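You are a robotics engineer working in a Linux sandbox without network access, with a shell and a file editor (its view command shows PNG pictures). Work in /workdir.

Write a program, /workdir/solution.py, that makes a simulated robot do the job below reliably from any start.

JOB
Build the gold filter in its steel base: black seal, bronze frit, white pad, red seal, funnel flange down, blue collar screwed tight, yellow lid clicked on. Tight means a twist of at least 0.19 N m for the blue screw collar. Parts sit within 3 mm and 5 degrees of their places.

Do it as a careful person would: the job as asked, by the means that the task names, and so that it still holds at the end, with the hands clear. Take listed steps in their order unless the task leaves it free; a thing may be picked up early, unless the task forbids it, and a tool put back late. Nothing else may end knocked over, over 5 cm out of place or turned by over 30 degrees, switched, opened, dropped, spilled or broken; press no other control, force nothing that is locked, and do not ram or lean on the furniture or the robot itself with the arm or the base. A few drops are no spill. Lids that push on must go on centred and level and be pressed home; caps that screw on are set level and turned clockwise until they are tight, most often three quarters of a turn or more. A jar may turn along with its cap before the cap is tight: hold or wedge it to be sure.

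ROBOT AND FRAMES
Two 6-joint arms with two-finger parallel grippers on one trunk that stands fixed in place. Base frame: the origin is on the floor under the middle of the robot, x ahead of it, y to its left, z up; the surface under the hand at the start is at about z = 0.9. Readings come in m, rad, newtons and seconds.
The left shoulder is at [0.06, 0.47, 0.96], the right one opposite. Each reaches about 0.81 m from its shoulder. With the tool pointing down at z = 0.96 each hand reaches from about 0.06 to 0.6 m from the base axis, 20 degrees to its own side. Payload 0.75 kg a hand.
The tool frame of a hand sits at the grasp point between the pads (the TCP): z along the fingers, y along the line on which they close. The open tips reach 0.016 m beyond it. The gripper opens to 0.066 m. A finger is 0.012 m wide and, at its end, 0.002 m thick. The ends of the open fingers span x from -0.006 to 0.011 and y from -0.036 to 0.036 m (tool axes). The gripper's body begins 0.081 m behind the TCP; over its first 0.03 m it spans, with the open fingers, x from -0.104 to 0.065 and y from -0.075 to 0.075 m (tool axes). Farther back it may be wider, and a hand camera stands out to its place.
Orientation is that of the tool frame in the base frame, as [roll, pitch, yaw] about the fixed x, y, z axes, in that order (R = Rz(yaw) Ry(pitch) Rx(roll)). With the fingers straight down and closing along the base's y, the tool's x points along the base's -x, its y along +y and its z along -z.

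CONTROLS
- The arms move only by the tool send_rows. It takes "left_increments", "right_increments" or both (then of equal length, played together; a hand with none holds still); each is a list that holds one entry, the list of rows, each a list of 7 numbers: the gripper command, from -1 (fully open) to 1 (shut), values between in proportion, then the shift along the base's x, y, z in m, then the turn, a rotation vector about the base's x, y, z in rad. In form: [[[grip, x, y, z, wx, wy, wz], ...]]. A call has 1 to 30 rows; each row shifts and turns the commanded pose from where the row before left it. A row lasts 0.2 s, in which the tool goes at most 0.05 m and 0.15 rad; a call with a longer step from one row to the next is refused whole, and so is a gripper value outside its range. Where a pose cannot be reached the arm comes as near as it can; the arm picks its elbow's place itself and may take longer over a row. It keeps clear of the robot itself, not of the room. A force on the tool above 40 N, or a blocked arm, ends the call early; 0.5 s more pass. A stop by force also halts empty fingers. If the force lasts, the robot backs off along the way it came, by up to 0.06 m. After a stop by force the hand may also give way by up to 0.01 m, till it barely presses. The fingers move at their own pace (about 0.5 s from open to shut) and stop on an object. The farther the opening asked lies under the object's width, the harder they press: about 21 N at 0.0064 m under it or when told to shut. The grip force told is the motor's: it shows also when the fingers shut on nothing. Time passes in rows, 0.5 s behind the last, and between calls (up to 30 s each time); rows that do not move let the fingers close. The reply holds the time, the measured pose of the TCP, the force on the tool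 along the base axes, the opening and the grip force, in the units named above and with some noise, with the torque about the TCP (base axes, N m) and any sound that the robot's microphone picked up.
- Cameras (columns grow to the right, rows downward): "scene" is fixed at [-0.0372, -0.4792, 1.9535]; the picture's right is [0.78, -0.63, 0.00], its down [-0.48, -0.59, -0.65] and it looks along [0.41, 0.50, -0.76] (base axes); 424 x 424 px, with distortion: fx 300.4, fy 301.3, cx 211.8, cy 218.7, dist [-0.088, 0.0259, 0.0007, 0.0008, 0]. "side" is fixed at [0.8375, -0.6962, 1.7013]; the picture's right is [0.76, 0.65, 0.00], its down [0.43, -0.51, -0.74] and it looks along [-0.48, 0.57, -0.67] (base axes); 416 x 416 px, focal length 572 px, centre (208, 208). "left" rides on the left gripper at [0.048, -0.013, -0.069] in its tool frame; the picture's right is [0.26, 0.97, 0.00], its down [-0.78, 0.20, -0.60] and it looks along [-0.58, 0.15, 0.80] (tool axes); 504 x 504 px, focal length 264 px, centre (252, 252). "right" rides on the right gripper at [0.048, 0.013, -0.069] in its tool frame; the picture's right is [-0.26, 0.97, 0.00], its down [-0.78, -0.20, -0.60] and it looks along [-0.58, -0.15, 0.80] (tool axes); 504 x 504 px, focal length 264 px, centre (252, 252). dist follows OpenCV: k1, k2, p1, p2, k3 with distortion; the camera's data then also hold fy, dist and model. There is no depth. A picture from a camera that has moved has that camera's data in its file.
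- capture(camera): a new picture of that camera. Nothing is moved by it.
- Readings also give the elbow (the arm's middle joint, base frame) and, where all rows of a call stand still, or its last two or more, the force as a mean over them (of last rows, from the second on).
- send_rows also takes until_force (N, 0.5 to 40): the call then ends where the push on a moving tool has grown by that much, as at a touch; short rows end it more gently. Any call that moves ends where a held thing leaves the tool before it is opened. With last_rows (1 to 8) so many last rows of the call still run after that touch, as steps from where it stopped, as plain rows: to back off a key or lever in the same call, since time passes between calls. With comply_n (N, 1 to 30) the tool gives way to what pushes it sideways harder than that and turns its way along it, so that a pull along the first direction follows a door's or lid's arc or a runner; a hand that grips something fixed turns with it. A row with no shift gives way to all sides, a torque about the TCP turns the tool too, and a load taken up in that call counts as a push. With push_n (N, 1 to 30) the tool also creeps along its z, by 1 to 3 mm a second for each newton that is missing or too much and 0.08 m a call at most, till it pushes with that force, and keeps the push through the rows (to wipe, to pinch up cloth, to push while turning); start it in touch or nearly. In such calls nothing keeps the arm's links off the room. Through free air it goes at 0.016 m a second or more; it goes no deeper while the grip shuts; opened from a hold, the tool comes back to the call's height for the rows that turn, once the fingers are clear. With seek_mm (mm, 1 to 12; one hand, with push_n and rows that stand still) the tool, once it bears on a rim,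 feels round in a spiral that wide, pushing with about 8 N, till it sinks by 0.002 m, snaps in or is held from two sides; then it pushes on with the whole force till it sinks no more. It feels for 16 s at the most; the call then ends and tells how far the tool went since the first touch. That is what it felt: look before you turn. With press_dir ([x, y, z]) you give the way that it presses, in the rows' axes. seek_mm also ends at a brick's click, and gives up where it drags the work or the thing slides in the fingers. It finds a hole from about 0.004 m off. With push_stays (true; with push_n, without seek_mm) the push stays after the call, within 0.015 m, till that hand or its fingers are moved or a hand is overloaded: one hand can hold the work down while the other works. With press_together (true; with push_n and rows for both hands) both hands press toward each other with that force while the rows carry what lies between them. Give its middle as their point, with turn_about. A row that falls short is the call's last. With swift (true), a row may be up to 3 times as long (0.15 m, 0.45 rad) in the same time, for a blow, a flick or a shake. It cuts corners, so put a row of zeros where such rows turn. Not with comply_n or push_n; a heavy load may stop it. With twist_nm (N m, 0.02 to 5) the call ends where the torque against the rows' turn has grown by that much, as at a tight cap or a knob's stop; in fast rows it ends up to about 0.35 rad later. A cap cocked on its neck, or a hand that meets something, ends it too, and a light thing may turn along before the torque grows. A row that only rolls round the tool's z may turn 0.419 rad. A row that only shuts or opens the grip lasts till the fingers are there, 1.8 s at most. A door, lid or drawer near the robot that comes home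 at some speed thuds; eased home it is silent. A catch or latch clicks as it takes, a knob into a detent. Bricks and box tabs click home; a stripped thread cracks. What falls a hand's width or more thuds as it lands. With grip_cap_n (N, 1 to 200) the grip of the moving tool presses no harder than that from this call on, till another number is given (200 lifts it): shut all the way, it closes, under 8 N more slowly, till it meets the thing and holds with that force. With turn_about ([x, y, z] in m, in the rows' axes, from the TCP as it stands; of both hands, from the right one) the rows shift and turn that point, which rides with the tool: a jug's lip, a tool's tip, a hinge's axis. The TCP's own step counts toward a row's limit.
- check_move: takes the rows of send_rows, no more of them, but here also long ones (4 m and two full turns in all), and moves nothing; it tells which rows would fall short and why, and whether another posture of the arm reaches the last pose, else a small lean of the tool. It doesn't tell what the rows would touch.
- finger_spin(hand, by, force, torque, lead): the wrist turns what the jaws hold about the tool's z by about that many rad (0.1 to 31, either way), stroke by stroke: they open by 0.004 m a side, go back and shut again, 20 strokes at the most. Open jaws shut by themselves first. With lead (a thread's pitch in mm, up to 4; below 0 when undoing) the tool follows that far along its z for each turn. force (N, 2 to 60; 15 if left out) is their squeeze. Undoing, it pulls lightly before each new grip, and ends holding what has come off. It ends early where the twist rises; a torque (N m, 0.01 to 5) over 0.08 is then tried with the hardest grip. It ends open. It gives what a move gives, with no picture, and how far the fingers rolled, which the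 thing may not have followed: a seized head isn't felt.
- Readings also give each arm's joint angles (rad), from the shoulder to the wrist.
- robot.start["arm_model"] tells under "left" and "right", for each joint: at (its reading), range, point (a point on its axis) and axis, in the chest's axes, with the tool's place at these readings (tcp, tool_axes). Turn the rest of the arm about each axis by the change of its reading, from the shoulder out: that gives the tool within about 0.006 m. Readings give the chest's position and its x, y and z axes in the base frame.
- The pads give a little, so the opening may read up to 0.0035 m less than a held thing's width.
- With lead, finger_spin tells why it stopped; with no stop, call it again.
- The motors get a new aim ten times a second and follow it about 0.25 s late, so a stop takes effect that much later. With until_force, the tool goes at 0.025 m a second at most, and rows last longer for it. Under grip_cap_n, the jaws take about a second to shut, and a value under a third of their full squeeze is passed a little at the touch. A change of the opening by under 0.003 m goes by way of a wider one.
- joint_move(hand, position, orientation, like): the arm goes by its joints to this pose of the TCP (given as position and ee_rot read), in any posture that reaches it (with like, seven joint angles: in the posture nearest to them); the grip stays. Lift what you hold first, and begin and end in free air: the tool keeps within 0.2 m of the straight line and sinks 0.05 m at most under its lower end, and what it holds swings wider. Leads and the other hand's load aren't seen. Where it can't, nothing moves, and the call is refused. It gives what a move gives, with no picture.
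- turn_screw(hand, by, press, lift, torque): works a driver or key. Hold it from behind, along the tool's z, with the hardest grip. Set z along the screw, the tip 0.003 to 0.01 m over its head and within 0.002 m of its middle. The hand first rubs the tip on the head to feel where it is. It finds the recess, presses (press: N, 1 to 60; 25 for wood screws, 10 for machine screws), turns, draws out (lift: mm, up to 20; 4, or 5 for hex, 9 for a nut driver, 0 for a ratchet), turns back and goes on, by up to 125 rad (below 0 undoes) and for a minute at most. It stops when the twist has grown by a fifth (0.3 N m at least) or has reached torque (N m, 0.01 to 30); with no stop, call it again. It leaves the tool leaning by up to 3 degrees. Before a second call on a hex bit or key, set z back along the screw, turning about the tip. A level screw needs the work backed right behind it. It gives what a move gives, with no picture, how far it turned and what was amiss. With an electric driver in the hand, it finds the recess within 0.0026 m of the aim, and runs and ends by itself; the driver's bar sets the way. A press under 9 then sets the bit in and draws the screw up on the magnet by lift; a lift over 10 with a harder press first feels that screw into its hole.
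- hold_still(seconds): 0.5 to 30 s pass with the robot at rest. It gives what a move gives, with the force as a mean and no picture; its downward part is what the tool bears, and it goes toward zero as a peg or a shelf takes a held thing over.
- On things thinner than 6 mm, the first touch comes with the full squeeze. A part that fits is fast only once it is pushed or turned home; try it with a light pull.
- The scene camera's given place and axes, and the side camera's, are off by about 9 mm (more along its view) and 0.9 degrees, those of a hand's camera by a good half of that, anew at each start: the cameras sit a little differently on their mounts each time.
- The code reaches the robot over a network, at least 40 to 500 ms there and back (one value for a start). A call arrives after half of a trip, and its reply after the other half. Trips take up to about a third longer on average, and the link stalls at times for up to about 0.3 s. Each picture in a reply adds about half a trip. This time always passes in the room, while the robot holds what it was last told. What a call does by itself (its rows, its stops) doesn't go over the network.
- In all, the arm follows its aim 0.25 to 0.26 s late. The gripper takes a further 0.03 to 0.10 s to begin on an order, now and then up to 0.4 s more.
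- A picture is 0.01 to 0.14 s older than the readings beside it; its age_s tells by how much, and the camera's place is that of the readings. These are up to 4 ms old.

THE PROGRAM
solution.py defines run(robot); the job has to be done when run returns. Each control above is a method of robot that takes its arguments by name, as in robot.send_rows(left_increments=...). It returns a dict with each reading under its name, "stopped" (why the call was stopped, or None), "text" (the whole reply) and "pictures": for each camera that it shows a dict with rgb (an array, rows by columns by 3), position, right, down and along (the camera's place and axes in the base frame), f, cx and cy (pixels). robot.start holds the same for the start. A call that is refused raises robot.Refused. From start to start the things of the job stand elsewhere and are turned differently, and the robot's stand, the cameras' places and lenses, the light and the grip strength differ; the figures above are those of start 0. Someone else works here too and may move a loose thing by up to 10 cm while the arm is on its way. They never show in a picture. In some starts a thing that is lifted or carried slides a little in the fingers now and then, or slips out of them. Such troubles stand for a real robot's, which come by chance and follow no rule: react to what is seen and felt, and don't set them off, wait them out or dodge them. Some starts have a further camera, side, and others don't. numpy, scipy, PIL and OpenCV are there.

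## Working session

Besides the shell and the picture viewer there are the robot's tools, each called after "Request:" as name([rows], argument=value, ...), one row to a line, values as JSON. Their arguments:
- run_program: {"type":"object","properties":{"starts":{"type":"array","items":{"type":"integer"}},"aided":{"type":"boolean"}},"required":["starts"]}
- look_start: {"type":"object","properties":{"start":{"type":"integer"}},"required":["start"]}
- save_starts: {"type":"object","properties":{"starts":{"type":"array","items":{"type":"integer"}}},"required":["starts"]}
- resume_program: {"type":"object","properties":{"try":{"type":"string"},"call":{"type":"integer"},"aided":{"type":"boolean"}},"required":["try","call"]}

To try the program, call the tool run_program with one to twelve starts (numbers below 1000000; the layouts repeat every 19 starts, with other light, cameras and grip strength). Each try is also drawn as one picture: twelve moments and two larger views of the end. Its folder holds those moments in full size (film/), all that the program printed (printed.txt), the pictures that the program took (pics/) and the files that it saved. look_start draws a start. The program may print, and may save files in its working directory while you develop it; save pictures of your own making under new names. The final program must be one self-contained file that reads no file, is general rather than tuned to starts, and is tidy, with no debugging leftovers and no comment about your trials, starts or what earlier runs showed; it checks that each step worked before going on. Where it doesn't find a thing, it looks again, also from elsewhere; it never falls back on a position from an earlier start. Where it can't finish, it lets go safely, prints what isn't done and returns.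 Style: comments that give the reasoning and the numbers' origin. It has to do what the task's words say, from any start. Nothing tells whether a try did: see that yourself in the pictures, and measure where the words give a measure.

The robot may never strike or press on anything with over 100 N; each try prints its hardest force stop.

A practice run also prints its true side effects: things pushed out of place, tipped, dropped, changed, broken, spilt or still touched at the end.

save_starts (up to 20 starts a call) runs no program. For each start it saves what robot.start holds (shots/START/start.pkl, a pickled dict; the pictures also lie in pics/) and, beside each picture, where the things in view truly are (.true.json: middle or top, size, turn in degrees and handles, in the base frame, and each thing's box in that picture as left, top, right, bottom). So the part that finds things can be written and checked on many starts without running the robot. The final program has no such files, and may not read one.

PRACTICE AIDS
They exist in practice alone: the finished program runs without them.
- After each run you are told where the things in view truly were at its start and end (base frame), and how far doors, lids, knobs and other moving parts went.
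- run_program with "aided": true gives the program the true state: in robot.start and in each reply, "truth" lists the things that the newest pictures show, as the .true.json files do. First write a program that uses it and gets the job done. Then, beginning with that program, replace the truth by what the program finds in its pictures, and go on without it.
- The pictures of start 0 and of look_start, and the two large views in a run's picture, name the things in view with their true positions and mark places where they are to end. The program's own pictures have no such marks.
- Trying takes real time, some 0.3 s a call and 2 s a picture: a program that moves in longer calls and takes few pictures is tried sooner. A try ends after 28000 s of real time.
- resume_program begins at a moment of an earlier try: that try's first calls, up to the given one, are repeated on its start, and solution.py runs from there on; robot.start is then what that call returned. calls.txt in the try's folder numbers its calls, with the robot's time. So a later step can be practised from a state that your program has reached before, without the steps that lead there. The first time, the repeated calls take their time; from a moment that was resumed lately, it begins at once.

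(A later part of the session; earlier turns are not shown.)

Request:
run_program(starts=[0,9,4,7], aided=true)

```text
start 0: the program ran to its end; ended at 522 s after 315 calls; force stops 1, the hardest at 40 N; side effects: none; picture: runs/020_start0/film.png
truly, at the start (base frame, m): steel filter base middle [0.48, -0.163, 0.93], turned -7.0 degrees; black seal middle [0.383, 0.021, 0.916], turned -67.0 degrees; bronze frit middle [0.449, 0.05, 0.917], turned -67.0 degrees; white filter pad middle [0.354, 0.087, 0.916], turned -67.0 degrees; red seal middle [0.421, 0.116, 0.916], turned -67.0 degrees; clear filter funnel middle [0.442, -0.316, 0.93], turned 70.0 degrees; blue screw collar middle [0.274, -0.292, 0.91], turned 30.0 degrees; yellow funnel lid middle [0.334, -0.125, 0.906], turned 96.0 degrees; disc rest middle [0.402, 0.069, 0.907], turned -67.0 degrees; hood light switch middle [0.459, 0.25, 1.3], turned to 14.0 degrees (shut -14.0, open 14.0); waste bottle cap middle [0.665, 0.015, 1.064], turned -90.0 degrees; memory module middle [0.612, -0.345, 0.905], turned -85.0 degrees; waste bottle middle [0.665, 0.015, 0.986], turned -90.0 degrees; wash bottle middle [0.676, 0.125, 1.005], turned -30.0 degrees; short stir bar middle [0.674, -0.135, 0.908], turned -82.0 degrees; intake tray middle [0.645, -0.35, 0.916], turned -86.0 degrees
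truly, at the end (base frame, m): steel filter base middle [0.489, -0.19, 0.93], turned -53.0 degrees; black seal middle [0.479, -0.197, 0.945], turned -140.0 degrees; bronze frit middle [0.48, -0.197, 0.949], turned -131.0 degrees; white filter pad middle [0.481, -0.196, 0.952], turned -55.0 degrees; red seal middle [0.481, -0.197, 0.955], turned -47.0 degrees; clear filter funnel middle [0.48, -0.197, 0.986], turned 132.0 degrees; blue screw collar middle [0.48, -0.196, 0.961], turned 63.0 degrees; yellow funnel lid middle [0.334, -0.125, 0.906], turned 96.0 degrees; hood light switch middle [0.459, 0.25, 1.3], turned to 14.0 degrees (shut -14.0, open 14.0); disc rest middle [0.402, 0.068, 0.907], turned -67.0 degrees; memory module middle [0.612, -0.345, 0.905], turned -85.0 degrees
truly, parts that move: hood light switch turns from -14 (shut) to 14 (open) degrees: 14 at the start, 14 to 14 on the way, 14 at the end; right waste cupboard door turns from 0 (shut) to 108 (open) degrees: 0 at the start, 0 to 0 on the way, 0 at the end
collar: stopped in row 5 (right hand): the force on the tool passed its limit at 40 N (the readings are from after the stop); the commanded pose is now the measured one; trying again
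Stopped: not found: collar. Not done: collar, lid.
cpu 21

start 9: the program ran to its end; ended at 640 s after 399 calls; force stops 0; side effects: none; picture: runs/020_start9/film.png
truly, at the start (base frame, m): steel filter base middle [0.477, 0.005, 0.93], turned 67.0 degrees; black seal middle [0.34, 0.201, 0.916], turned -117.0 degrees; bronze frit middle [0.404, 0.169, 0.917], turned -117.0 degrees; white filter pad middle [0.372, 0.266, 0.916], turned -117.0 degrees; red seal middle [0.436, 0.233, 0.916], turned -117.0 degrees; clear filter funnel middle [0.347, 0.076, 0.93], turned -80.0 degrees; blue screw collar middle [0.505, -0.125, 0.91], turned 103.0 degrees; yellow funnel lid middle [0.373, -0.154, 0.906], turned -64.0 degrees; disc rest middle [0.388, 0.217, 0.907], turned -117.0 degrees; waste bottle cap middle [0.715, 0.115, 1.064], turned -90.0 degrees
truly, at the end (base frame, m): steel filter base middle [0.475, 0.003, 0.93], turned 62.0 degrees; white filter pad middle [0.486, -0.002, 0.952], turned -134.0 degrees; red seal middle [0.485, -0.002, 0.955], turned -131.0 degrees; clear filter funnel middle [0.485, -0.002, 0.986], turned -78.0 degrees; blue screw collar middle [0.485, -0.002, 0.96], turned 102.0 degrees; yellow funnel lid middle [0.485, -0.002, 1.014], turned -59.0 degrees; disc rest middle [0.388, 0.217, 0.907], turned -117.0 degrees
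truly, parts that move: left waste cupboard door turns from 0 (shut) to 108 (open) degrees: 0 at the start, 0 to 0 on the way, 0 at the end; right waste cupboard door turns from 0 (shut) to 108 (open) degrees: 0 at the start, 0 to 0 on the way, 0 at the end
   twist 0.32 748
   twist 0.11 755
   twist 0.09 761
   twist 0.3 766
   twist 0.46 772
   twist 0.46 777
cpu 18

start 4: the program ran to its end; ended at 390 s after 220 calls; force stops 0; side effects: none; picture: runs/020_start4/film.png
truly, at the start (base frame, m): steel filter base middle [0.501, -0.079, 0.93], turned -48.0 degrees; black seal middle [0.399, 0.18, 0.916], turned -108.0 degrees; bronze frit middle [0.467, 0.158, 0.917], turned -108.0 degrees; white filter pad middle [0.421, 0.249, 0.916], turned -108.0 degrees; red seal middle [0.489, 0.227, 0.916], turned -108.0 degrees; clear filter funnel middle [0.557, -0.222, 0.93], turned 102.0 degrees; blue screw collar middle [0.429, -0.223, 0.91], turned -125.0 degrees; yellow funnel lid middle [0.397, 0.055, 0.906], turned -82.0 degrees; steel thumb nut middle [0.43, -0.748, 0.982], turned -90.0 degrees; disc rest middle [0.444, 0.204, 0.907], turned -108.0 degrees; clear head cover middle [0.43, -0.8, 0.97], turned -90.0 degrees; worn brown roller middle [0.409, -0.8, 0.947], turned -90.0 degrees; black rotor plate middle [0.43, -0.8, 0.968], turned -90.0 degrees; white roller middle [0.44, -0.782, 0.947], turned -90.0 degrees; spare roller head middle [0.43, -0.8, 0.942], turned -90.0 degrees; hood light switch middle [0.559, 0.35, 1.3], turned to 14.0 degrees (shut -14.0, open 14.0)
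truly, at the end (base frame, m): steel filter base middle [0.501, -0.079, 0.93], turned -48.0 degrees; black seal middle [0.492, -0.086, 0.945], turned -147.0 degrees; bronze frit middle [0.493, -0.086, 0.949], turned -153.0 degrees; white filter pad middle [0.493, -0.087, 0.952], turned -131.0 degrees; red seal middle [0.493, -0.086, 0.955], turned -128.0 degrees; clear filter funnel middle [0.493, -0.086, 0.986], turned 119.0 degrees; blue screw collar middle [0.493, -0.086, 0.964], turned -117.0 degrees; yellow funnel lid middle [0.397, 0.055, 0.906], turned -82.0 degrees; disc rest middle [0.444, 0.204, 0.907], turned -108.0 degrees; hood light switch middle [0.559, 0.35, 1.3], turned to 14.0 degrees (shut -14.0, open 14.0)
truly, parts that move: hood light switch turns from -14 (shut) to 14 (open) degrees: 14 at the start, 14 to 14 on the way, 14 at the end; left waste cupboard door turns from 0 (shut) to 108 (open) degrees: 0 at the start, 0 to 0 on the way, 0 at the end
collar: it is not seen in the fingers; trying again
Stopped: not found: collar. Not done: collar, lid.
cpu 14

start 7: the program ran to its end; ended at 685 s after 393 calls; force stops 0; side effects: none; picture: runs/020_start7/film.png
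truly, at the start (base frame, m): steel filter base middle [0.437, -0.065, 0.93], turned 113.0 degrees; black seal middle [0.388, 0.127, 0.916], turned -88.0 degrees; bronze frit middle [0.46, 0.129, 0.917], turned -88.0 degrees; white filter pad middle [0.386, 0.198, 0.916], turned -88.0 degrees; red seal middle [0.458, 0.201, 0.916], turned -88.0 degrees; clear filter funnel middle [0.546, 0.146, 0.93], turned -91.0 degrees; blue screw collar middle [0.517, -0.246, 0.91], turned 58.0 degrees; yellow funnel lid middle [0.528, 0.055, 0.906], turned 75.0 degrees; disc rest middle [0.423, 0.164, 0.907], turned -88.0 degrees; hood light switch middle [0.559, 0.35, 1.3], turned to 14.0 degrees (shut -14.0, open 14.0)
truly, at the end (base frame, m): steel filter base middle [0.423, -0.079, 0.93], turned 70.0 degrees; black seal middle [0.434, -0.083, 0.945], turned -139.0 degrees; bronze frit middle [0.433, -0.083, 0.949], turned -144.0 degrees; white filter pad middle [0.433, -0.082, 0.952], turned -142.0 degrees; red seal middle [0.433, -0.083, 0.955], turned -152.0 degrees; clear filter funnel middle [0.434, -0.083, 0.986], turned -157.0 degrees; blue screw collar middle [0.433, -0.083, 0.96], turned 35.0 degrees; yellow funnel lid middle [0.41, 0.237, 0.909], turned 73.0 degrees; hood light switch middle [0.559, 0.35, 1.3], turned to 14.0 degrees (shut -14.0, open 14.0); disc rest middle [0.423, 0.164, 0.907], turned -88.0 degrees
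truly, parts that move: hood light switch turns from -14 (shut) to 14 (open) degrees: 14 at the start, 14 to 14 on the way, 14 at the end; left waste cupboard door turns from 0 (shut) to 108 (open) degrees: 0 at the start, 0 to 0 on the way, 0 at the end
   twist 0.13 954
   twist 0.55 958
   twist 0.62 963
   twist 0.67 969
Stopped: the base is not where it was. Not done: lid.
cpu 18
```

```bash
cd /workdir && sed -n "/MARK 'above collar'/,\$p" runs/020_start0/detail.txt | cut -c1-230 | head -120
```

```text
MARK 'above collar' call 166 t 243.4 {'stance': (np.float64(0.6060037124399583), np.float64(0.13962634015954636))}
   [167] send_rows r 3  p [0.4829, -0.178, 1.0446] F [7.0, 5.1, 2.0] Mz 0.02 w 0.0555
   [168] send_rows r 5  p [0.4818, -0.1782, 1.0423] F [6.2, 3.8, 1.8] Mz 0.01 w 0.0555
  [169] L58 r base        view 0.44 sup 0.84 surp 0.8 [0.2 0.2 0. ] [-0.1 -0.1]  TRUE [0.48, -0.163, 0.93] yaw -7.0 tilt 0
  [169] L58 r funnel      view 0.49 sup 0.82 surp 0.7 [-0.  -0.1  0.3] [ 0. -0.] over [ 0.2 -0.2 57.2] 0.5 TRUE [ 0. -0. 56.] tilt 0
  [169] L58 r collar      view 0.88 sup 0.99 surp 0.2 [-0. -0.  0.] [ 0.  -0.1] over [  0.7  -0.7 121.2] 0.3 TRUE [  1.  -1. 119.] tilt 0
   [170] send_rows r 3  p [0.479, -0.1797, 1.0284] F [8.2, 4.3, 2.2] Mz 0.01 w 0.0555
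   [171] send_rows r 5  p [0.4805, -0.1771, 1.028] F [6.0, 3.9, 0.8] Mz 0.02 w 0.0555
   [172] send_rows r 5  p [0.4804, -0.1773, 1.0286] F [3.6, 2.5, 0.9] Mz 0.0 w 0.0555
   [173] send_rows r 5  p [0.4808, -0.1782, 1.029] F [-0.9, -0.5, -2.7] Mz 0.03 w 0.0555
  [174] L59 r base        view 0.43 sup 0.83 surp 0.3 [-0.  -0.1  0. ] [-0.1  0. ]  TRUE [0.48, -0.163, 0.93] yaw -7.0 tilt 0
  [174] L59 r funnel      view 0.62 sup 0.87 surp 0.6 [ 0.  -0.   0.2] [ 0.1 -0. ] over [ 0.2 -0.3 57.4] 0.5 TRUE [ 0. -0. 56.] tilt 0
  [174] L59 r collar      view 0.74 sup 0.97 surp 0.3 [0. 0. 0.] [ 0.  -0.1] over [ -0.1  -0.9 108. ] 0.5 TRUE [  0.  -1. 106.] tilt 1
   [175] send_rows r 5  p [0.4815, -0.1776, 1.0296] F [2.0, 1.2, -0.2] Mz -0.03 w 0.0555
   [176] send_rows r 5  p [0.4812, -0.1776, 1.0296] F [3.7, 2.4, -0.3] Mz 0.03 w 0.0555
  [177] L60 r base        view 0.44 sup 0.81 surp 0.8 [-0.1  0.2 -0. ] [-0.1 -0. ]  TRUE [0.48, -0.163, 0.93] yaw -7.0 tilt 0
  [177] L60 r funnel      view 0.56 sup 0.86 surp 0.3 [ 0.   0.1 -0.1] [ 0. -0.] over [ 0.2 -0.3 57.4] 0.4 TRUE [ 0. -0. 56.] tilt 0
  [177] L60 r collar      view 0.75 sup 0.96 surp 0.2 [0. 0. 0.] [ 0.  -0.1] over [  0.5   0.1 108.6] 1.0 TRUE [  1.  -0. 107.] tilt 1
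   [178] send_rows r 5 {'push_n': 5} p [0.4808, -0.1774, 1.0143] F [7.3, 4.7, 2.5] Mz -0.03 w 0.0555
  [179] L61 r base        view 0.37 sup 0.80 surp 0.6 [0.  0.2 0.3] [-0.  0.]  TRUE [0.48, -0.163, 0.93] yaw -7.0 tilt 0
  [179] L61 r funnel      view 0.71 sup 0.44 surp 5.8 [-0.2 -0.8  2. ] [0.1 0.4] over [ 0.2 -0.3 57.4] 0.4 TRUE [ 0. -0. 56.] tilt 0
  [179] L61 r collar      view 0.53 sup 0.96 surp 0.1 [ 0.  0. -0.] [-0. -0.] over [ 0.1 -0.3 92.9] 0.9 TRUE [ 0. -0. 91.] tilt 1
   [180] send_rows r 4  p [0.4783, -0.1782, 0.9901] F [5.1, 2.8, 1.7] Mz 0.01 w 0.0555
   [181] send_rows r 5  p [0.4799, -0.1777, 0.9897] F [-0.1, 1.0, -1.5] Mz 0.02 w 0.0555
   [182] send_rows r 5  p [0.4805, -0.177, 0.9898] F [4.2, 2.1, -0.5] Mz 0.03 w 0.0555
  [183] L62 r base        view 0.26 sup 0.81 surp 0.7 [-0.1 -0.1  0.3] [-0.1  0.1]  TRUE [0.48, -0.163, 0.93] yaw -7.0 tilt 0
  [183] L62 r funnel      view 0.71 sup 0.86 surp 3.1 [-0.6 -0.2 -0. ] [ 0.1 -0.3] over [ 0.2 -0.3 57.4] 0.4 TRUE [ 0. -0. 56.] tilt 0
  [183] L62 r collar      view 0.40 sup 0.90 surp 0.7 [ 0.1 -0.   0.1] [-0.  -0.2] over [-0.  -0.1 68.2] 0.8 TRUE [ 0. -0. 67.] tilt 1
   [184] send_rows r 8 {'push_n': 5} p [0.4808, -0.1768, 0.9769] F [5.0, 3.2, 8.4] Mz 0.03 w 0.0555
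  [185] L63 r base        view 0.24 sup 0.76 surp 1.6 [ 0.2 -0.1  0.8] [-0.1  0.1]  TRUE [0.48, -0.163, 0.93] yaw -7.0 tilt 0
  [185] L63 r funnel      view 0.74 sup 0.83 surp 3.0 [-0.4  0.4 -0.7] [ 0.1 -0.1] over [ 0.1 -0.3 57.4] 0.3 TRUE [ 0. -0. 56.] tilt 0
  [185] L63 r collar      view 0.39 sup 0.92 surp 1.6 [-0.1 -0.2  0.2] [-1.1  1.1] over [ 0.3  0.4 54.9] 1.6 TRUE [ 0. -0. 54.] tilt 0
MARK 'screw' call 185 t 268.1 {'args': (np.float64(0.6060037124399583), np.float64(0.13962634015954636))}
   [186] send_rows r 9 {'twist_nm': 0.3, 'push_n': 8} p [0.4807, -0.1781, 0.9764] F [-4.4, -2.1, 9.2] Mz 0.07 w 0.0555
LET GO collar [ 0.5  0.6 54.4] 1.4
   [187] send_rows r 1  p [0.481, -0.1778, 0.9762] F [1.8, 1.3, 0.0] Mz -0.02 w 0.0659
  [188] L64 r base        view 0.26 sup 0.81 surp 1.6 [0.1 0.5 0.7] [0.  0.5]  TRUE [0.48, -0.163, 0.93] yaw -7.0 tilt 0
  [188] L64 r funnel      view 0.80 sup 0.81 surp 3.2 [-0.5  0.1 -1. ] [-0.1 -0.3] over [ 0.  -0.3 57.2] 0.3 TRUE [ 0. -0. 56.] tilt 0
  [188] L64 r collar      view 0.44 sup 0.97 surp 0.8 [0.1 0.3 1. ] [-0.3 -0.1] over [ 0.  -0.  53.7] 0.0 TRUE [ 0. -0. 54.] tilt 0
   [189] send_rows r 17  p [0.4755, -0.1763, 0.965] F [-5.7, -3.7, -1.8] Mz -0.02 w 0.0659
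  [190] L65 r base        view 0.28 sup 0.79 surp 1.3 [-0.7 -0.4 -0.1] [-0.6 -0.1]  TRUE [0.48, -0.163, 0.93] yaw -7.0 tilt 0
  [190] L65 r funnel      view 0.69 sup 0.84 surp 2.6 [-0.4 -0.2 -0.1] [ 0.5 -0. ] over [-0.  -0.3 57. ] 0.3 TRUE [ 0. -0. 56.] tilt 0
  [190] L65 r collar      view 0.39 sup 0.97 surp 1.5 [ 0.  -0.4 -0.2] [0.2 0.1] over [ 0.1  0.2 54.7] 0.2 TRUE [ 0. -0. 54.] tilt 0
   [191] send_rows r 3  p [0.4809, -0.1739, 0.9755] F [-4.9, -3.2, -1.8] Mz 0.02 w 0.0659
   [192] send_rows r 5  p [0.4804, -0.1746, 0.9755] F [-4.2, -3.3, -1.5] Mz -0.02 w 0.0659
   [193] send_rows r 1 {'grip_cap_n': 15} p [0.4801, -0.1744, 0.9755] F [-2.7, -2.4, -0.5] Mz 0.02 w 0.0555
   [194] send_rows r 17 {'twist_nm': 0.3, 'push_n': 8} p [0.483, -0.1778, 0.9746] F [-1.5, -1.2, 12.5] Mz 0.01 w 0.0555
LET GO collar [ 0.1  0.1 54.6] 0.2
   [195] send_rows r 1  p [0.4828, -0.1781, 0.9729] F [2.3, 2.0, 0.5] Mz -0.02 w 0.0659
  [196] L66 r base        view 0.19 sup 0.67 surp 0.8 [0.8 0.3 0.9] [-0.2 -0. ]  TRUE [0.481, -0.163, 0.93] yaw -7.0 tilt 0
  [196] L66 r funnel      view 0.74 sup 0.80 surp 3.1 [-0.4 -0.2 -1.1] [ 0.1 -0.1] over [-0.  -0.3 56.9] 0.3 TRUE [-1. -0. 56.] tilt 0
  [196] L66 r collar      view 0.42 sup 0.91 surp 0.7 [-0.1  0.2  0.8] [-0.2  0.3] over [ 0.  -0.  53.3] 0.0 TRUE [-1. -0. 53.] tilt 0
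   [197] send_rows r 17  p [0.4801, -0.1746, 0.9626] F [5.5, 2.9, 1.9] Mz -0.02 w 0.0659
  [198] L67 r base        view 0.19 sup 0.83 surp 0.5 [0.2 0.3 0. ] [ 0.2 -0.1]  TRUE [0.481, -0.163, 0.93] yaw -7.0 tilt 0
  [198] L67 r funnel      view 0.70 sup 0.84 surp 1.9 [-0.4 -0.3 -0.1] [ 0.2 -0.1] over [-0.1 -0.3 56.8] 0.3 TRUE [-1. -0. 56.] tilt 0
  [198] L67 r collar      view 0.40 sup 0.84 surp 1.5 [ 0.1 -0.4  0. ] [-0.1 -0.1] over [-0.1  0.2 54. ] 0.4 TRUE [-1. -0. 53.] tilt 0
   [199] send_rows r 6  p [0.4783, -0.1746, 0.9696] F [0.9, 1.5, -1.8] Mz 0.01 w 0.0659
   [200] send_rows r 5  p [0.4806, -0.1746, 0.9783] F [-1.9, -0.3, -2.4] Mz 0.02 w 0.0659
   [201] send_rows r 5  p [0.4802, -0.1752, 0.975] F [5.6, 3.6, 0.2] Mz -0.01 w 0.0659
   [202] send_rows r 1 {'grip_cap_n': 15} p [0.4799, -0.175, 0.9751] F [7.2, 5.2, 1.1] Mz 0.02 w 0.0555
   [203] send_rows r 17 {'twist_nm': 0.3, 'push_n': 8} p [0.4822, -0.178, 0.9742] F [-0.7, -0.2, 7.4] Mz 0.05 w 0.0555
LET GO collar [ 0.  0. 54.] 0.4
   [204] send_rows r 1  p [0.4818, -0.1785, 0.9742] F [-2.1, -1.6, -1.4] Mz 0.0 w 0.0659
  [205] L68 r base        view 0.20 sup 0.68 surp 1.0 [0.7 0.5 1.2] [0.5 0.1]  TRUE [0.481, -0.163, 0.93] yaw -7.0 tilt 0
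  [205] L68 r funnel      view 0.74 sup 0.80 surp 3.3 [-0.3  0.4 -1.2] [-0.5 -0.2] over [-0.1 -0.3 56.8] 0.3 TRUE [-1. -0. 56.] tilt 0
  [205] L68 r collar      view 0.42 sup 0.97 surp 0.7 [-0.   0.3  0.6] [-0.4  0.1] over [-0.  -0.  52.8] 0.0 TRUE [-1. -0. 53.] tilt 0
   [206] send_rows r 17  p [0.4784, -0.1769, 0.9558] F [6.0, 3.7, 0.6] Mz 0.0 w 0.0659
  [207] L69 r base        view 0.21 sup 0.87 surp 1.0 [ 0.6  0.4 -0.3] [-0.2 -0.4]  TRUE [0.481, -0.163, 0.93] yaw -7.0 tilt 0
  [207] L69 r funnel      view 0.44 sup 0.87 surp 1.8 [-0.1 -0.4  0.3] [0.5 0.1] over [-0.1 -0.3 56.6] 0.3 TRUE [-1. -0. 56.] tilt 0
  [207] L69 r collar      view 0.39 sup 0.87 surp 1.8 [ 0.  -0.5  0.1] [0.  0.1] over [ 0.   0.3 53.4] 0.4 TRUE [-1. -0. 53.] tilt 0
   [208] send_rows r 3  p [0.4782, -0.1749, 0.9727] F [-5.4, -2.9, -2.1] Mz -0.04 w 0.0659
   [209] send_rows r 5  p [0.4802, -0.174, 0.9754] F [-2.5, -1.7, -0.5] Mz -0.01 w 0.0659
   [210] send_rows r 1 {'grip_cap_n': 15} p [0.4802, -0.1739, 0.9754] F [-4.3, -3.0, 0.5] Mz -0.03 w 0.0555
   [211] send_rows r 17 {'twist_nm': 0.3, 'push_n': 8} p [0.4832, -0.1782, 0.9746] F [-2.4, -1.5, 2.5] Mz 0.08 w 0.0555
LET GO collar [ 0.   0.1 53.4] 0.5
   [212] send_rows r 1  p [0.4831, -0.1788, 0.9746] F [-2.2, -1.2, -0.7] Mz 0.03 w 0.0659
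  [213] L70 r base        view 0.18 sup 0.76 surp 0.4 [0.9 0.4 1.2] [ 0.2 -0.2]  TRUE [0.481, -0.163, 0.93] yaw -7.0 tilt 0
  [213] L70 r funnel      view 0.74 sup 0.82 surp 2.7 [-0.   0.2 -1.2] [-0.3  0.2] over [-0.1 -0.3 56.7] 0.3 TRUE [-1. -0. 56.] tilt 0
  [213] L70 r collar      view 0.42 sup 0.97 surp 0.7 [-0.1  0.3  0.6] [-0.3  0.2] over [-0.   0.  52.3] 0.0 TRUE [-1. -0. 52.] tilt 0
   [214] send_rows r 17  p [0.479, -0.1732, 0.962] F [5.8, 3.9, 1.9] Mz 0.0 w 0.0659
  [215] L71 r base        view 0.19 sup 0.83 surp 0.5 [0.3 0.4 0.2] [-0.1 -0.2]  TRUE [0.481, -0.163, 0.93] yaw -7.0 tilt 0
  [215] L71 r funnel      view 0.69 sup 0.84 surp 1.9 [-0.1 -0.4  0.1] [0.1 0.2] over [-0.1 -0.3 56.6] 0.4 TRUE [-1. -0. 56.] tilt 0
  [215] L71 r collar      view 0.40 sup 0.89 surp 1.8 [ 0.1 -0.5 -0. ] [ 0.1 -0. ] over [-0.   0.3 52.9] 0.4 TRUE [-1. -0. 52.] tilt 0
   [216] send_rows r 3  p [0.4791, -0.175, 0.9706] F [-6.4, -4.0, -1.7] Mz -0.02 w 0.0659
   [217] send_rows r 5  p [0.4807, -0.1747, 0.9742] F [-1.7, -0.3, -2.0] Mz 0.03 w 0.0659
   [218] send_rows r 1 {'grip_cap_n': 15} p [0.48, -0.1746, 0.975] F [-3.8, -2.2, -3.4] Mz -0.01 w 0.0555
   [219] send_rows r 17 {'twist_nm': 0.3, 'push_n': 8} p [0.4824, -0.1781, 0.9741] F [-3.9, -4.1, 4.5] Mz 0.02 w 0.0555
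LET GO collar [ 0.   0.  52.8] 0.3
   [220] send_rows r 1  p [0.4822, -0.1784, 0.974] F [1.2, 0.7, 1.1] Mz -0.02 w 0.0659
  [221] L72 r base        view 0.19 sup 0.66 surp 0.8 [0.9 0.2 0.8] [-0.2 -0.2]  TRUE [0.481, -0.163, 0.93] yaw -7.0 tilt 0
  [221] L72 r funnel      view 0.73 sup 0.81 surp 2.6 [-0.2 -0.3 -0.9] [0.1 0.1] over [-0.1 -0.3 56.6] 0.4 TRUE [-1. -0. 56.] tilt 0
  [221] L72 r collar      view 0.43 sup 0.99 surp 0.5 [-0.1  0.2  0.5] [-0.3  0.4] over [ 0.  -0.  51.8] 0.0 TRUE [-1. -0. 52.] tilt 0
   [222] send_rows r 17  p [0.4801, -0.1748, 0.9571] F [2.1, 0.7, -1.8] Mz 0.0 w 0.0659
  [223] L73 r base        view 0.18 sup 0.85 surp 0.6 [0.2 0.2 0.2] [ 0.1 -0.2]  TRUE [0.481, -0.163, 0.93] yaw -7.0 tilt 0
  [223] L73 r funnel      view 0.48 sup 0.87 surp 1.4 [-0.1 -0.4  0.1] [0.1 0. ] over [-0.1 -0.3 56.5] 0.4 TRUE [-1. -0. 56.] tilt 0
  [223] L73 r collar      view 0.37 sup 0.78 surp 1.3 [ 0.2 -0.3 -0.1] [-0.1 -0.1] over [-0.1  0.1 52.2] 0.5 TRUE [-1. -0. 52.] tilt 0
   [224] send_rows r 3  p [0.4795, -0.1747, 0.9705] F [-0.1, 0.2, -2.9] Mz -0.01 w 0.0659
   [225] send_rows r 5  p [0.4801, -0.1747, 0.9768] F [0.5, 0.0, -2.0] Mz 0.02 w 0.0659
   [226] send_rows r 1 {'grip_cap_n': 15} p [0.48, -0.1745, 0.9772] F [1.5, 1.0, 0.7] Mz -0.01 w 0.0555
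   [227] send_rows r 17 {'twist_nm': 0.3, 'push_n': 8} p [0.4827, -0.1784, 0.9764] F [-1.1, 0.3, 2.8] Mz 0.05 w 0.0559
LET GO collar [-0.  -0.  52.1] 0.5
   [228] send_rows r 1  p [0.4825, -0.1786, 0.9723] F [-2.9, -2.3, 0.1] Mz 0.02 w 0.0659
  [229] L74 r base        view 0.19 sup 0.68 surp 0.8 [0.9 0.3 1.2] [-0.2 -0.1]  TRUE [0.481, -0.163, 0.93] yaw -7.0 tilt 0
  [229] L74 r funnel      view 0.73 sup 0.78 surp 2.2 [-0.1 -0.1 -0.9] [0.1 0.1] over [-0.1 -0.4 56.5] 0.4 TRUE [-1. -0. 56.] tilt 0
  [229] L74 r collar      view 0.42 sup 0.96 surp 0.5 [-0.1  0.2  0.4] [-0.3  0.4] over [-0.  -0.  51.3] 0.0 TRUE [-1. -0. 51.] tilt 0
   [230] send_rows r 17  p [0.4794, -0.1753, 0.9578] F [6.6, 5.2, 1.5] Mz -0.02 w 0.0659
  [231] L75 r base        view 0.19 sup 0.85 surp 1.0 [ 0.1 -0.1 -0.3] [-0.3 -0.3]  TRUE [0.481, -0.163, 0.93] yaw -7.0 tilt 0
  [231] L75 r funnel      view 0.48 sup 0.85 surp 2.1 [-0.  -0.5  0.6] [0.4 0.2] over [-0.1 -0.4 56.5] 0.4 TRUE [-1. -0. 56.] tilt 0
  [231] L75 r collar      view 0.39 sup 0.84 surp 1.3 [ 0.2 -0.3  0. ] [-0.  -0.1] over [-0.1  0.2 51.7] 0.5 TRUE [-1. -0. 51.] tilt 0
   [232] send_rows r 3  p [0.4787, -0.1753, 0.9712] F [-5.1, -3.3, -1.3] Mz 0.02 w 0.0659
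   [233] send_rows r 5  p [0.4807, -0.1751, 0.9766] F [-3.6, -3.0, -1.1] Mz 0.02 w 0.0659
   [234] send_rows r 5  p [0.4808, -0.1751, 0.9768] F [1.4, 1.5, 0.5] Mz 0.03 w 0.0659
   [235] send_rows r 5  p [0.4804, -0.1728, 0.9733] F [6.5, 5.1, 2.0] Mz 0.0 w 0.0659
   [236] send_rows r 5  p [0.4799, -0.1744, 0.9731] F [3.7, 2.0, 0.9] Mz 0.0 w 0.0659
   [237] send_rows r 1 {'grip_cap_n': 15} p [0.4799, -0.1745, 0.9733] F [5.6, 4.3, -0.2] Mz -0.01 w 0.0555
   [238] send_rows r 17 {'twist_nm': 0.3, 'push_n': 8} p [0.4826, -0.178, 0.9724] F [4.7, 2.6, 12.4] Mz 0.05 w 0.0555
LET GO collar [-0.  -0.  51.7] 0.5
   [239] send_rows r 1  p [0.4831, -0.1776, 0.9715] F [4.2, 3.3, 0.6] Mz -0.02 w 0.0659
  [240] L76 r base        view 0.18 sup 0.70 surp 0.4 [0.4 0.1 0.9] [-0.  -0.3]  TRUE [0.481, -0.163, 0.93] yaw -7.0 tilt 0
  [240] L76 r funnel      view 0.71 sup 0.78 surp 1.8 [ 0.   0.  -0.7] [-0.   0.2] over [-0.1 -0.4 56.5] 0.4 TRUE [-1. -0. 56.] tilt 0
```

```bash
cd /workdir && ls -la . src dev tools runs | head -120 && wc -l src/*.py && cat src/a_head.py src/b_shapes.py
```

```text
.:
total 116
drwxr-xr-x 10 agent agent  4096 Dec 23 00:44 .
drwxr-xr-x 22 root  root   4096 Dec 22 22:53 ..
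-rw-r--r--  1 agent agent   273 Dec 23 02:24 build.py
drwxr-xr-x  3 agent agent  4096 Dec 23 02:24 dev
drwxr-xr-x  2 agent agent  4096 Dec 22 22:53 pics
drwxr-xr-x 34 agent agent  4096 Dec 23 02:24 runs
drwxr-xr-x 21 agent agent  4096 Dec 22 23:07 shots
-rw-r--r--  1 agent agent 72537 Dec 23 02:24 solution.py
drwxr-xr-x  2 agent agent  4096 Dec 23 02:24 src
drwxr-xr-x  3 agent agent  4096 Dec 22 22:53 start0
drwxr-xr-x  2 agent agent  4096 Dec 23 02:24 tools
drwxr-xr-x  2 agent agent  4096 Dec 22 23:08 view

dev:
total 96
drwxr-xr-x  3 agent agent 4096 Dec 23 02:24 .
drwxr-xr-x 10 agent agent 4096 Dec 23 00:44 ..
drwxr-xr-x  2 agent agent 4096 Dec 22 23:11 __pycache__
-rw-r--r--  1 agent agent  202 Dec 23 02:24 all.py
-rw-r--r--  1 agent agent 3183 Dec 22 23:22 fing.py
-rw-r--r--  1 agent agent 4160 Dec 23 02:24 geo.py
-rw-r--r--  1 agent agent 1402 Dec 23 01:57 helpers.py
-rw-r--r--  1 agent agent 3519 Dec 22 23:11 lib0.py
-rw-r--r--  1 agent agent 1806 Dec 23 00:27 load.py
-rw-r--r--  1 agent agent 5438 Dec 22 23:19 met.py
-rw-r--r--  1 agent agent  801 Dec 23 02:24 rep.py
-rw-r--r--  1 agent agent 6417 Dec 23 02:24 tail.py
-rw-r--r--  1 agent agent  497 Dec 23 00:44 x1.py
-rw-r--r--  1 agent agent 2563 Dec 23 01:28 x2.py
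-rw-r--r--  1 agent agent  857 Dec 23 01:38 x3.py
-rw-r--r--  1 agent agent 1034 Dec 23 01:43 x4.py
-rw-r--r--  1 agent agent 1868 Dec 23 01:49 x5.py
-rw-r--r--  1 agent agent 1958 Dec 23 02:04 x6.py
-rw-r--r--  1 agent agent 1208 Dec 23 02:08 x7.py
-rw-r--r--  1 agent agent 1313 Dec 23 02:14 x8.py
-rw-r--r--  1 agent agent  691 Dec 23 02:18 x9.py

runs:
total 136
drwxr-xr-x 34 agent agent 4096 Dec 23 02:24 .
drwxr-xr-x 10 agent agent 4096 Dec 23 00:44 ..
drwxr-xr-x  4 agent agent 4096 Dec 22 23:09 002_start0
drwxr-xr-x  4 agent agent 4096 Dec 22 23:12 003_start0
drwxr-xr-x  4 agent agent 4096 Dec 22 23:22 004_start3
drwxr-xr-x  4 agent agent 4096 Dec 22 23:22 004_start8
drwxr-xr-x  4 agent agent 4096 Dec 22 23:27 005_start3
drwxr-xr-x  4 agent agent 4096 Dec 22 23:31 006_start8
drwxr-xr-x  4 agent agent 4096 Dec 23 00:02 007_start6
drwxr-xr-x  4 agent agent 4096 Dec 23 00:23 008_start19
drwxr-xr-x  4 agent agent 4096 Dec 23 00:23 008_start20
drwxr-xr-x  4 agent agent 4096 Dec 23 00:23 008_start21
drwxr-xr-x  4 agent agent 4096 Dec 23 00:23 008_start22
drwxr-xr-x  4 agent agent 4096 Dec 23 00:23 008_start23
drwxr-xr-x  4 agent agent 4096 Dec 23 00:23 008_start24
drwxr-xr-x  4 agent agent 4096 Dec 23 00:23 008_start25
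drwxr-xr-x  4 agent agent 4096 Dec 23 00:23 008_start26
drwxr-xr-x  4 agent agent 4096 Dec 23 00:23 008_start27
drwxr-xr-x  4 agent agent 4096 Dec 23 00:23 008_start28
drwxr-xr-x  4 agent agent 4096 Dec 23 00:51 009_start1
drwxr-xr-x  4 agent agent 4096 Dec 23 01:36 010_start1
drwxr-xr-x  4 agent agent 4096 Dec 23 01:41 011_start1
drwxr-xr-x  4 agent agent 4096 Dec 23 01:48 012_start1
drwxr-xr-x  4 agent agent 4096 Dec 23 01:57 013_start1
drwxr-xr-x  4 agent agent 4096 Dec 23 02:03 014_start1
drwxr-xr-x  4 agent agent 4096 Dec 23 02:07 015_start1
drwxr-xr-x  4 agent agent 4096 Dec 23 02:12 016_start1
drwxr-xr-x  4 agent agent 4096 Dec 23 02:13 017_start1
drwxr-xr-x  4 agent agent 4096 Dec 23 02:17 018_start1
drwxr-xr-x  4 agent agent 4096 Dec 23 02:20 019_start1
drwxr-xr-x  4 agent agent 4096 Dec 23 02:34 020_start0
drwxr-xr-x  4 agent agent 4096 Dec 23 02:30 020_start4
drwxr-xr-x  4 agent agent 4096 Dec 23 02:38 020_start7
drwxr-xr-x  4 agent agent 4096 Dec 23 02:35 020_start9

src:
total 80
drwxr-xr-x  2 agent agent  4096 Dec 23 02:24 .
drwxr-xr-x 10 agent agent  4096 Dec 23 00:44 ..
-rw-r--r--  1 agent agent  1648 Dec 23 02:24 a_head.py
-rw-r--r--  1 agent agent  3899 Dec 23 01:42 b_shapes.py
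-rw-r--r--  1 agent agent 18767 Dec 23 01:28 c_vision.py
-rw-r--r--  1 agent agent 10952 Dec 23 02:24 d_arm.py
-rw-r--r--  1 agent agent  7629 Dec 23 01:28 e_world.py
-rw-r--r--  1 agent agent 12203 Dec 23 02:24 f_job.py
-rw-r--r--  1 agent agent 10820 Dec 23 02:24 g_steps.py

tools:
total 20
drwxr-xr-x  2 agent agent 4096 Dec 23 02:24 .
drwxr-xr-x 10 agent agent 4096 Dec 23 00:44 ..
-rw-r--r--  1 agent agent  709 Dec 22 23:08 mont.py
-rw-r--r--  1 agent agent 1085 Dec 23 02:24 show.py
-rw-r--r--  1 agent agent  779 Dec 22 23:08 table.py
   57 src/a_head.py
   68 src/b_shapes.py
  355 src/c_vision.py
  220 src/d_arm.py
  150 src/e_world.py
  258 src/f_job.py
  240 src/g_steps.py
 1348 total
"""Assemble the gold filter in its steel base with two soft-jointed arms.

The joint readings put the hand millimetres and degrees from where it is, and the discs
have under a millimetre of play in the well. So all is steered by the hand cameras: every
part is a body of revolution whose outline is fitted to the picture, and one Kalman filter
turns these fits into the places of the parts and the errors of the joints.
"""
import cv2
import numpy as np
from scipy.spatial.transform import Rotation

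MM = 0.001
DEG = np.pi / 180
BENCH = 0.9                      # height of the bench, from the task's description
UP = np.array([0.0, 0.0, 1.0])


class Trouble(Exception):
    """A step failed in a way that trying again does not mend."""


class Setback(Exception):
    """A step failed, but the part can be looked for and the step begun anew."""


def rot(vector):
    return cv2.Rodrigues(np.asarray(vector, float))[0]


def rotvec(R):
    return Rotation.from_matrix(R).as_rotvec()


def unit(v):
    return v / np.linalg.norm(v, axis=-1, keepdims=True)


def flat(v):
    """Length of the level part of a vector."""
    return float(np.hypot(v[0], v[1]))


def swing(a, b):
    """Rotation vector of the shortest turn from direction a to direction b."""
    cross = np.cross(a, b)
    sine = np.linalg.norm(cross)
    return cross * (np.arctan2(sine, a @ b) / max(sine, 1e-12))


def angle(a, b):
    return float(np.linalg.norm(swing(a, b)))


def tool_axes(heading, tilt):
    """Fingers down, then tilted about their closing line to point along the heading."""
    return rot(UP * heading) @ rot([0, -tilt, 0]) @ np.diag([-1.0, 1.0, -1.0])


# ---------------------------------------------------------------- the parts

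NEAR, FAR, ALL = 1, -1, 0        # which half of a circle, seen from the camera
OUTLINE, HOLE, CREASE = 1, -1, 0  # the part lies inside an edge, outside it, or on both sides


class Shape:
    """A body of revolution, given in mm from the middle of its underside.

    rings: circular edges (radius, height, half, kind); walls: upright outlines (radius, from, to);
    solids: hollow cylinders that hide things (bore, radius, from, to); face: a circle on its top side.
    Colours are (lightness, red - green, yellow - blue) in log units, less those of the bench:
    colour holds their lower and upper bounds on the face, tint the way in which the part
    stands out from whatever is behind it.
    """

    def __init__(self, radius, height, rings, walls, solids, face, colour, tint):
        self.radius, self.height = radius * MM, height * MM
        self.rings = [(r * MM, z * MM, half, kind) for r, z, half, kind in rings]
        self.walls = np.array(walls, float) * MM
        self.solids = np.array(solids, float) * MM
        self.face = np.array(face, float) * MM
        self.colour = np.array(colour, float)
        self.tint = tint
        self.support, self.likeness = (0.6, 0.6) if height > 30 else (0.6, 0.88)


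def disc(height, bore, colour, tint):
    rings = [(18.5, height, FAR, OUTLINE), (18.5, 0, NEAR, OUTLINE)]
    if bore:
        rings += [(bore, height, NEAR, HOLE), (bore, 0, FAR, HOLE)]
    return Shape(18.5, height, rings, [], [(bore, 18.5, 0, height)], (16 if bore else 12, height), colour, tint)


# Outer sizes are those of the parts; the inner edges were measured in close views from several sides.
SHAPES = {
    "black seal": disc(3, 13.5, [(-1.6, -0.5), (-0.2, 0.08), (-0.4, -0.05)], (-1.2, 0, 0)),
    "bronze frit": disc(4, 0, [(-1.1, -0.2), (0.16, 0.4), (0.3, 0.85)], (-0.2, 0.7, 0.7)),
    "white pad": disc(2, 0, [(0.08, 0.8), (-0.18, 0.04), (-0.4, -0.06)], (2.0, 0, 0)),
    "red seal": disc(3, 13.5, [(-1.0, 0.0), (0.45, 1.2), (0.0, 0.65)], (0, 1.4, 0)),
    "base": Shape(50, 60,
                  [(49.25, 24, FAR, CREASE), (49.35, 24.4, NEAR, CREASE), (50, 2.5, NEAR, CREASE),
                   (23.1, 28, NEAR, CREASE), (22.65, 60.2, FAR, CREASE), (20.7, 60, NEAR, CREASE),
                   (19.25, 58.6, ALL, CREASE), (19.25, 44.1, FAR, CREASE), (3.9, 44.1, ALL, CREASE)],
                  [(50, 4, 21), (23.1, 30, 43)],
                  [(0, 49, 0, 24), (0, 22.9, 0, 44), (19.25, 22.8, 44, 58.5), (20.6, 22.5, 58, 60)],
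                  (42, 24), [(-0.7, 0.6), (-0.15, 0.02), (-0.35, -0.09)], None),
    "funnel": Shape(22.5, 60,
                    [(19.9, 60, FAR, OUTLINE), (20, 59.8, NEAR, CREASE), (16.95, 60, ALL, CREASE),
                     (22.5, 8.3, FAR, OUTLINE), (22.5, 4.9, NEAR, OUTLINE),
                     (14.6, 8.9, NEAR, HOLE), (14.6, 4.5, FAR, HOLE)],
                    [(20, 25, 57)], [(0, 20, 4, 60)],
                    (18.5, 8), [(-0.4, 0.3), (-0.15, 0.02), (-0.3, -0.09)], (0, -3, -8)),
    "collar": Shape(28.5, 20,
                    [(28.15, 20, FAR, OUTLINE), (20.55, 20, NEAR, HOLE), (20.55, 20, FAR, CREASE),
                     (28.5, 0.45, NEAR, OUTLINE), (23.7, 0.45, FAR, HOLE)],
                    [(28.9, 3, 14)], [(23.9, 28.1, 1, 16.1), (20.55, 28.1, 16.1, 20)],
                    (24, 20), [(-1.2, 0.2), (-0.6, 0.0), (-1.6, -0.5)], (0, 0, -1.0)),
    "lid": Shape(23.5, 12,
                 [(23.35, 12, FAR, OUTLINE), (23.35, 12, NEAR, CREASE), (23.4, 0.5, NEAR, OUTLINE)],
                 [(23.5, 2, 9)], [(0, 23.3, 1, 12)],
                 (14, 12), [(-0.5, 0.3), (-0.1, 0.19), (0.35, 1.7)], (0, 0, 1.0)),
}
DISCS = ("black seal", "bronze frit", "white pad", "red seal")
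COLOURFUL = ("collar", "red seal", "bronze frit", "lid")
PEDESTAL = 15 * MM               # the discs lie on posts of this height
```

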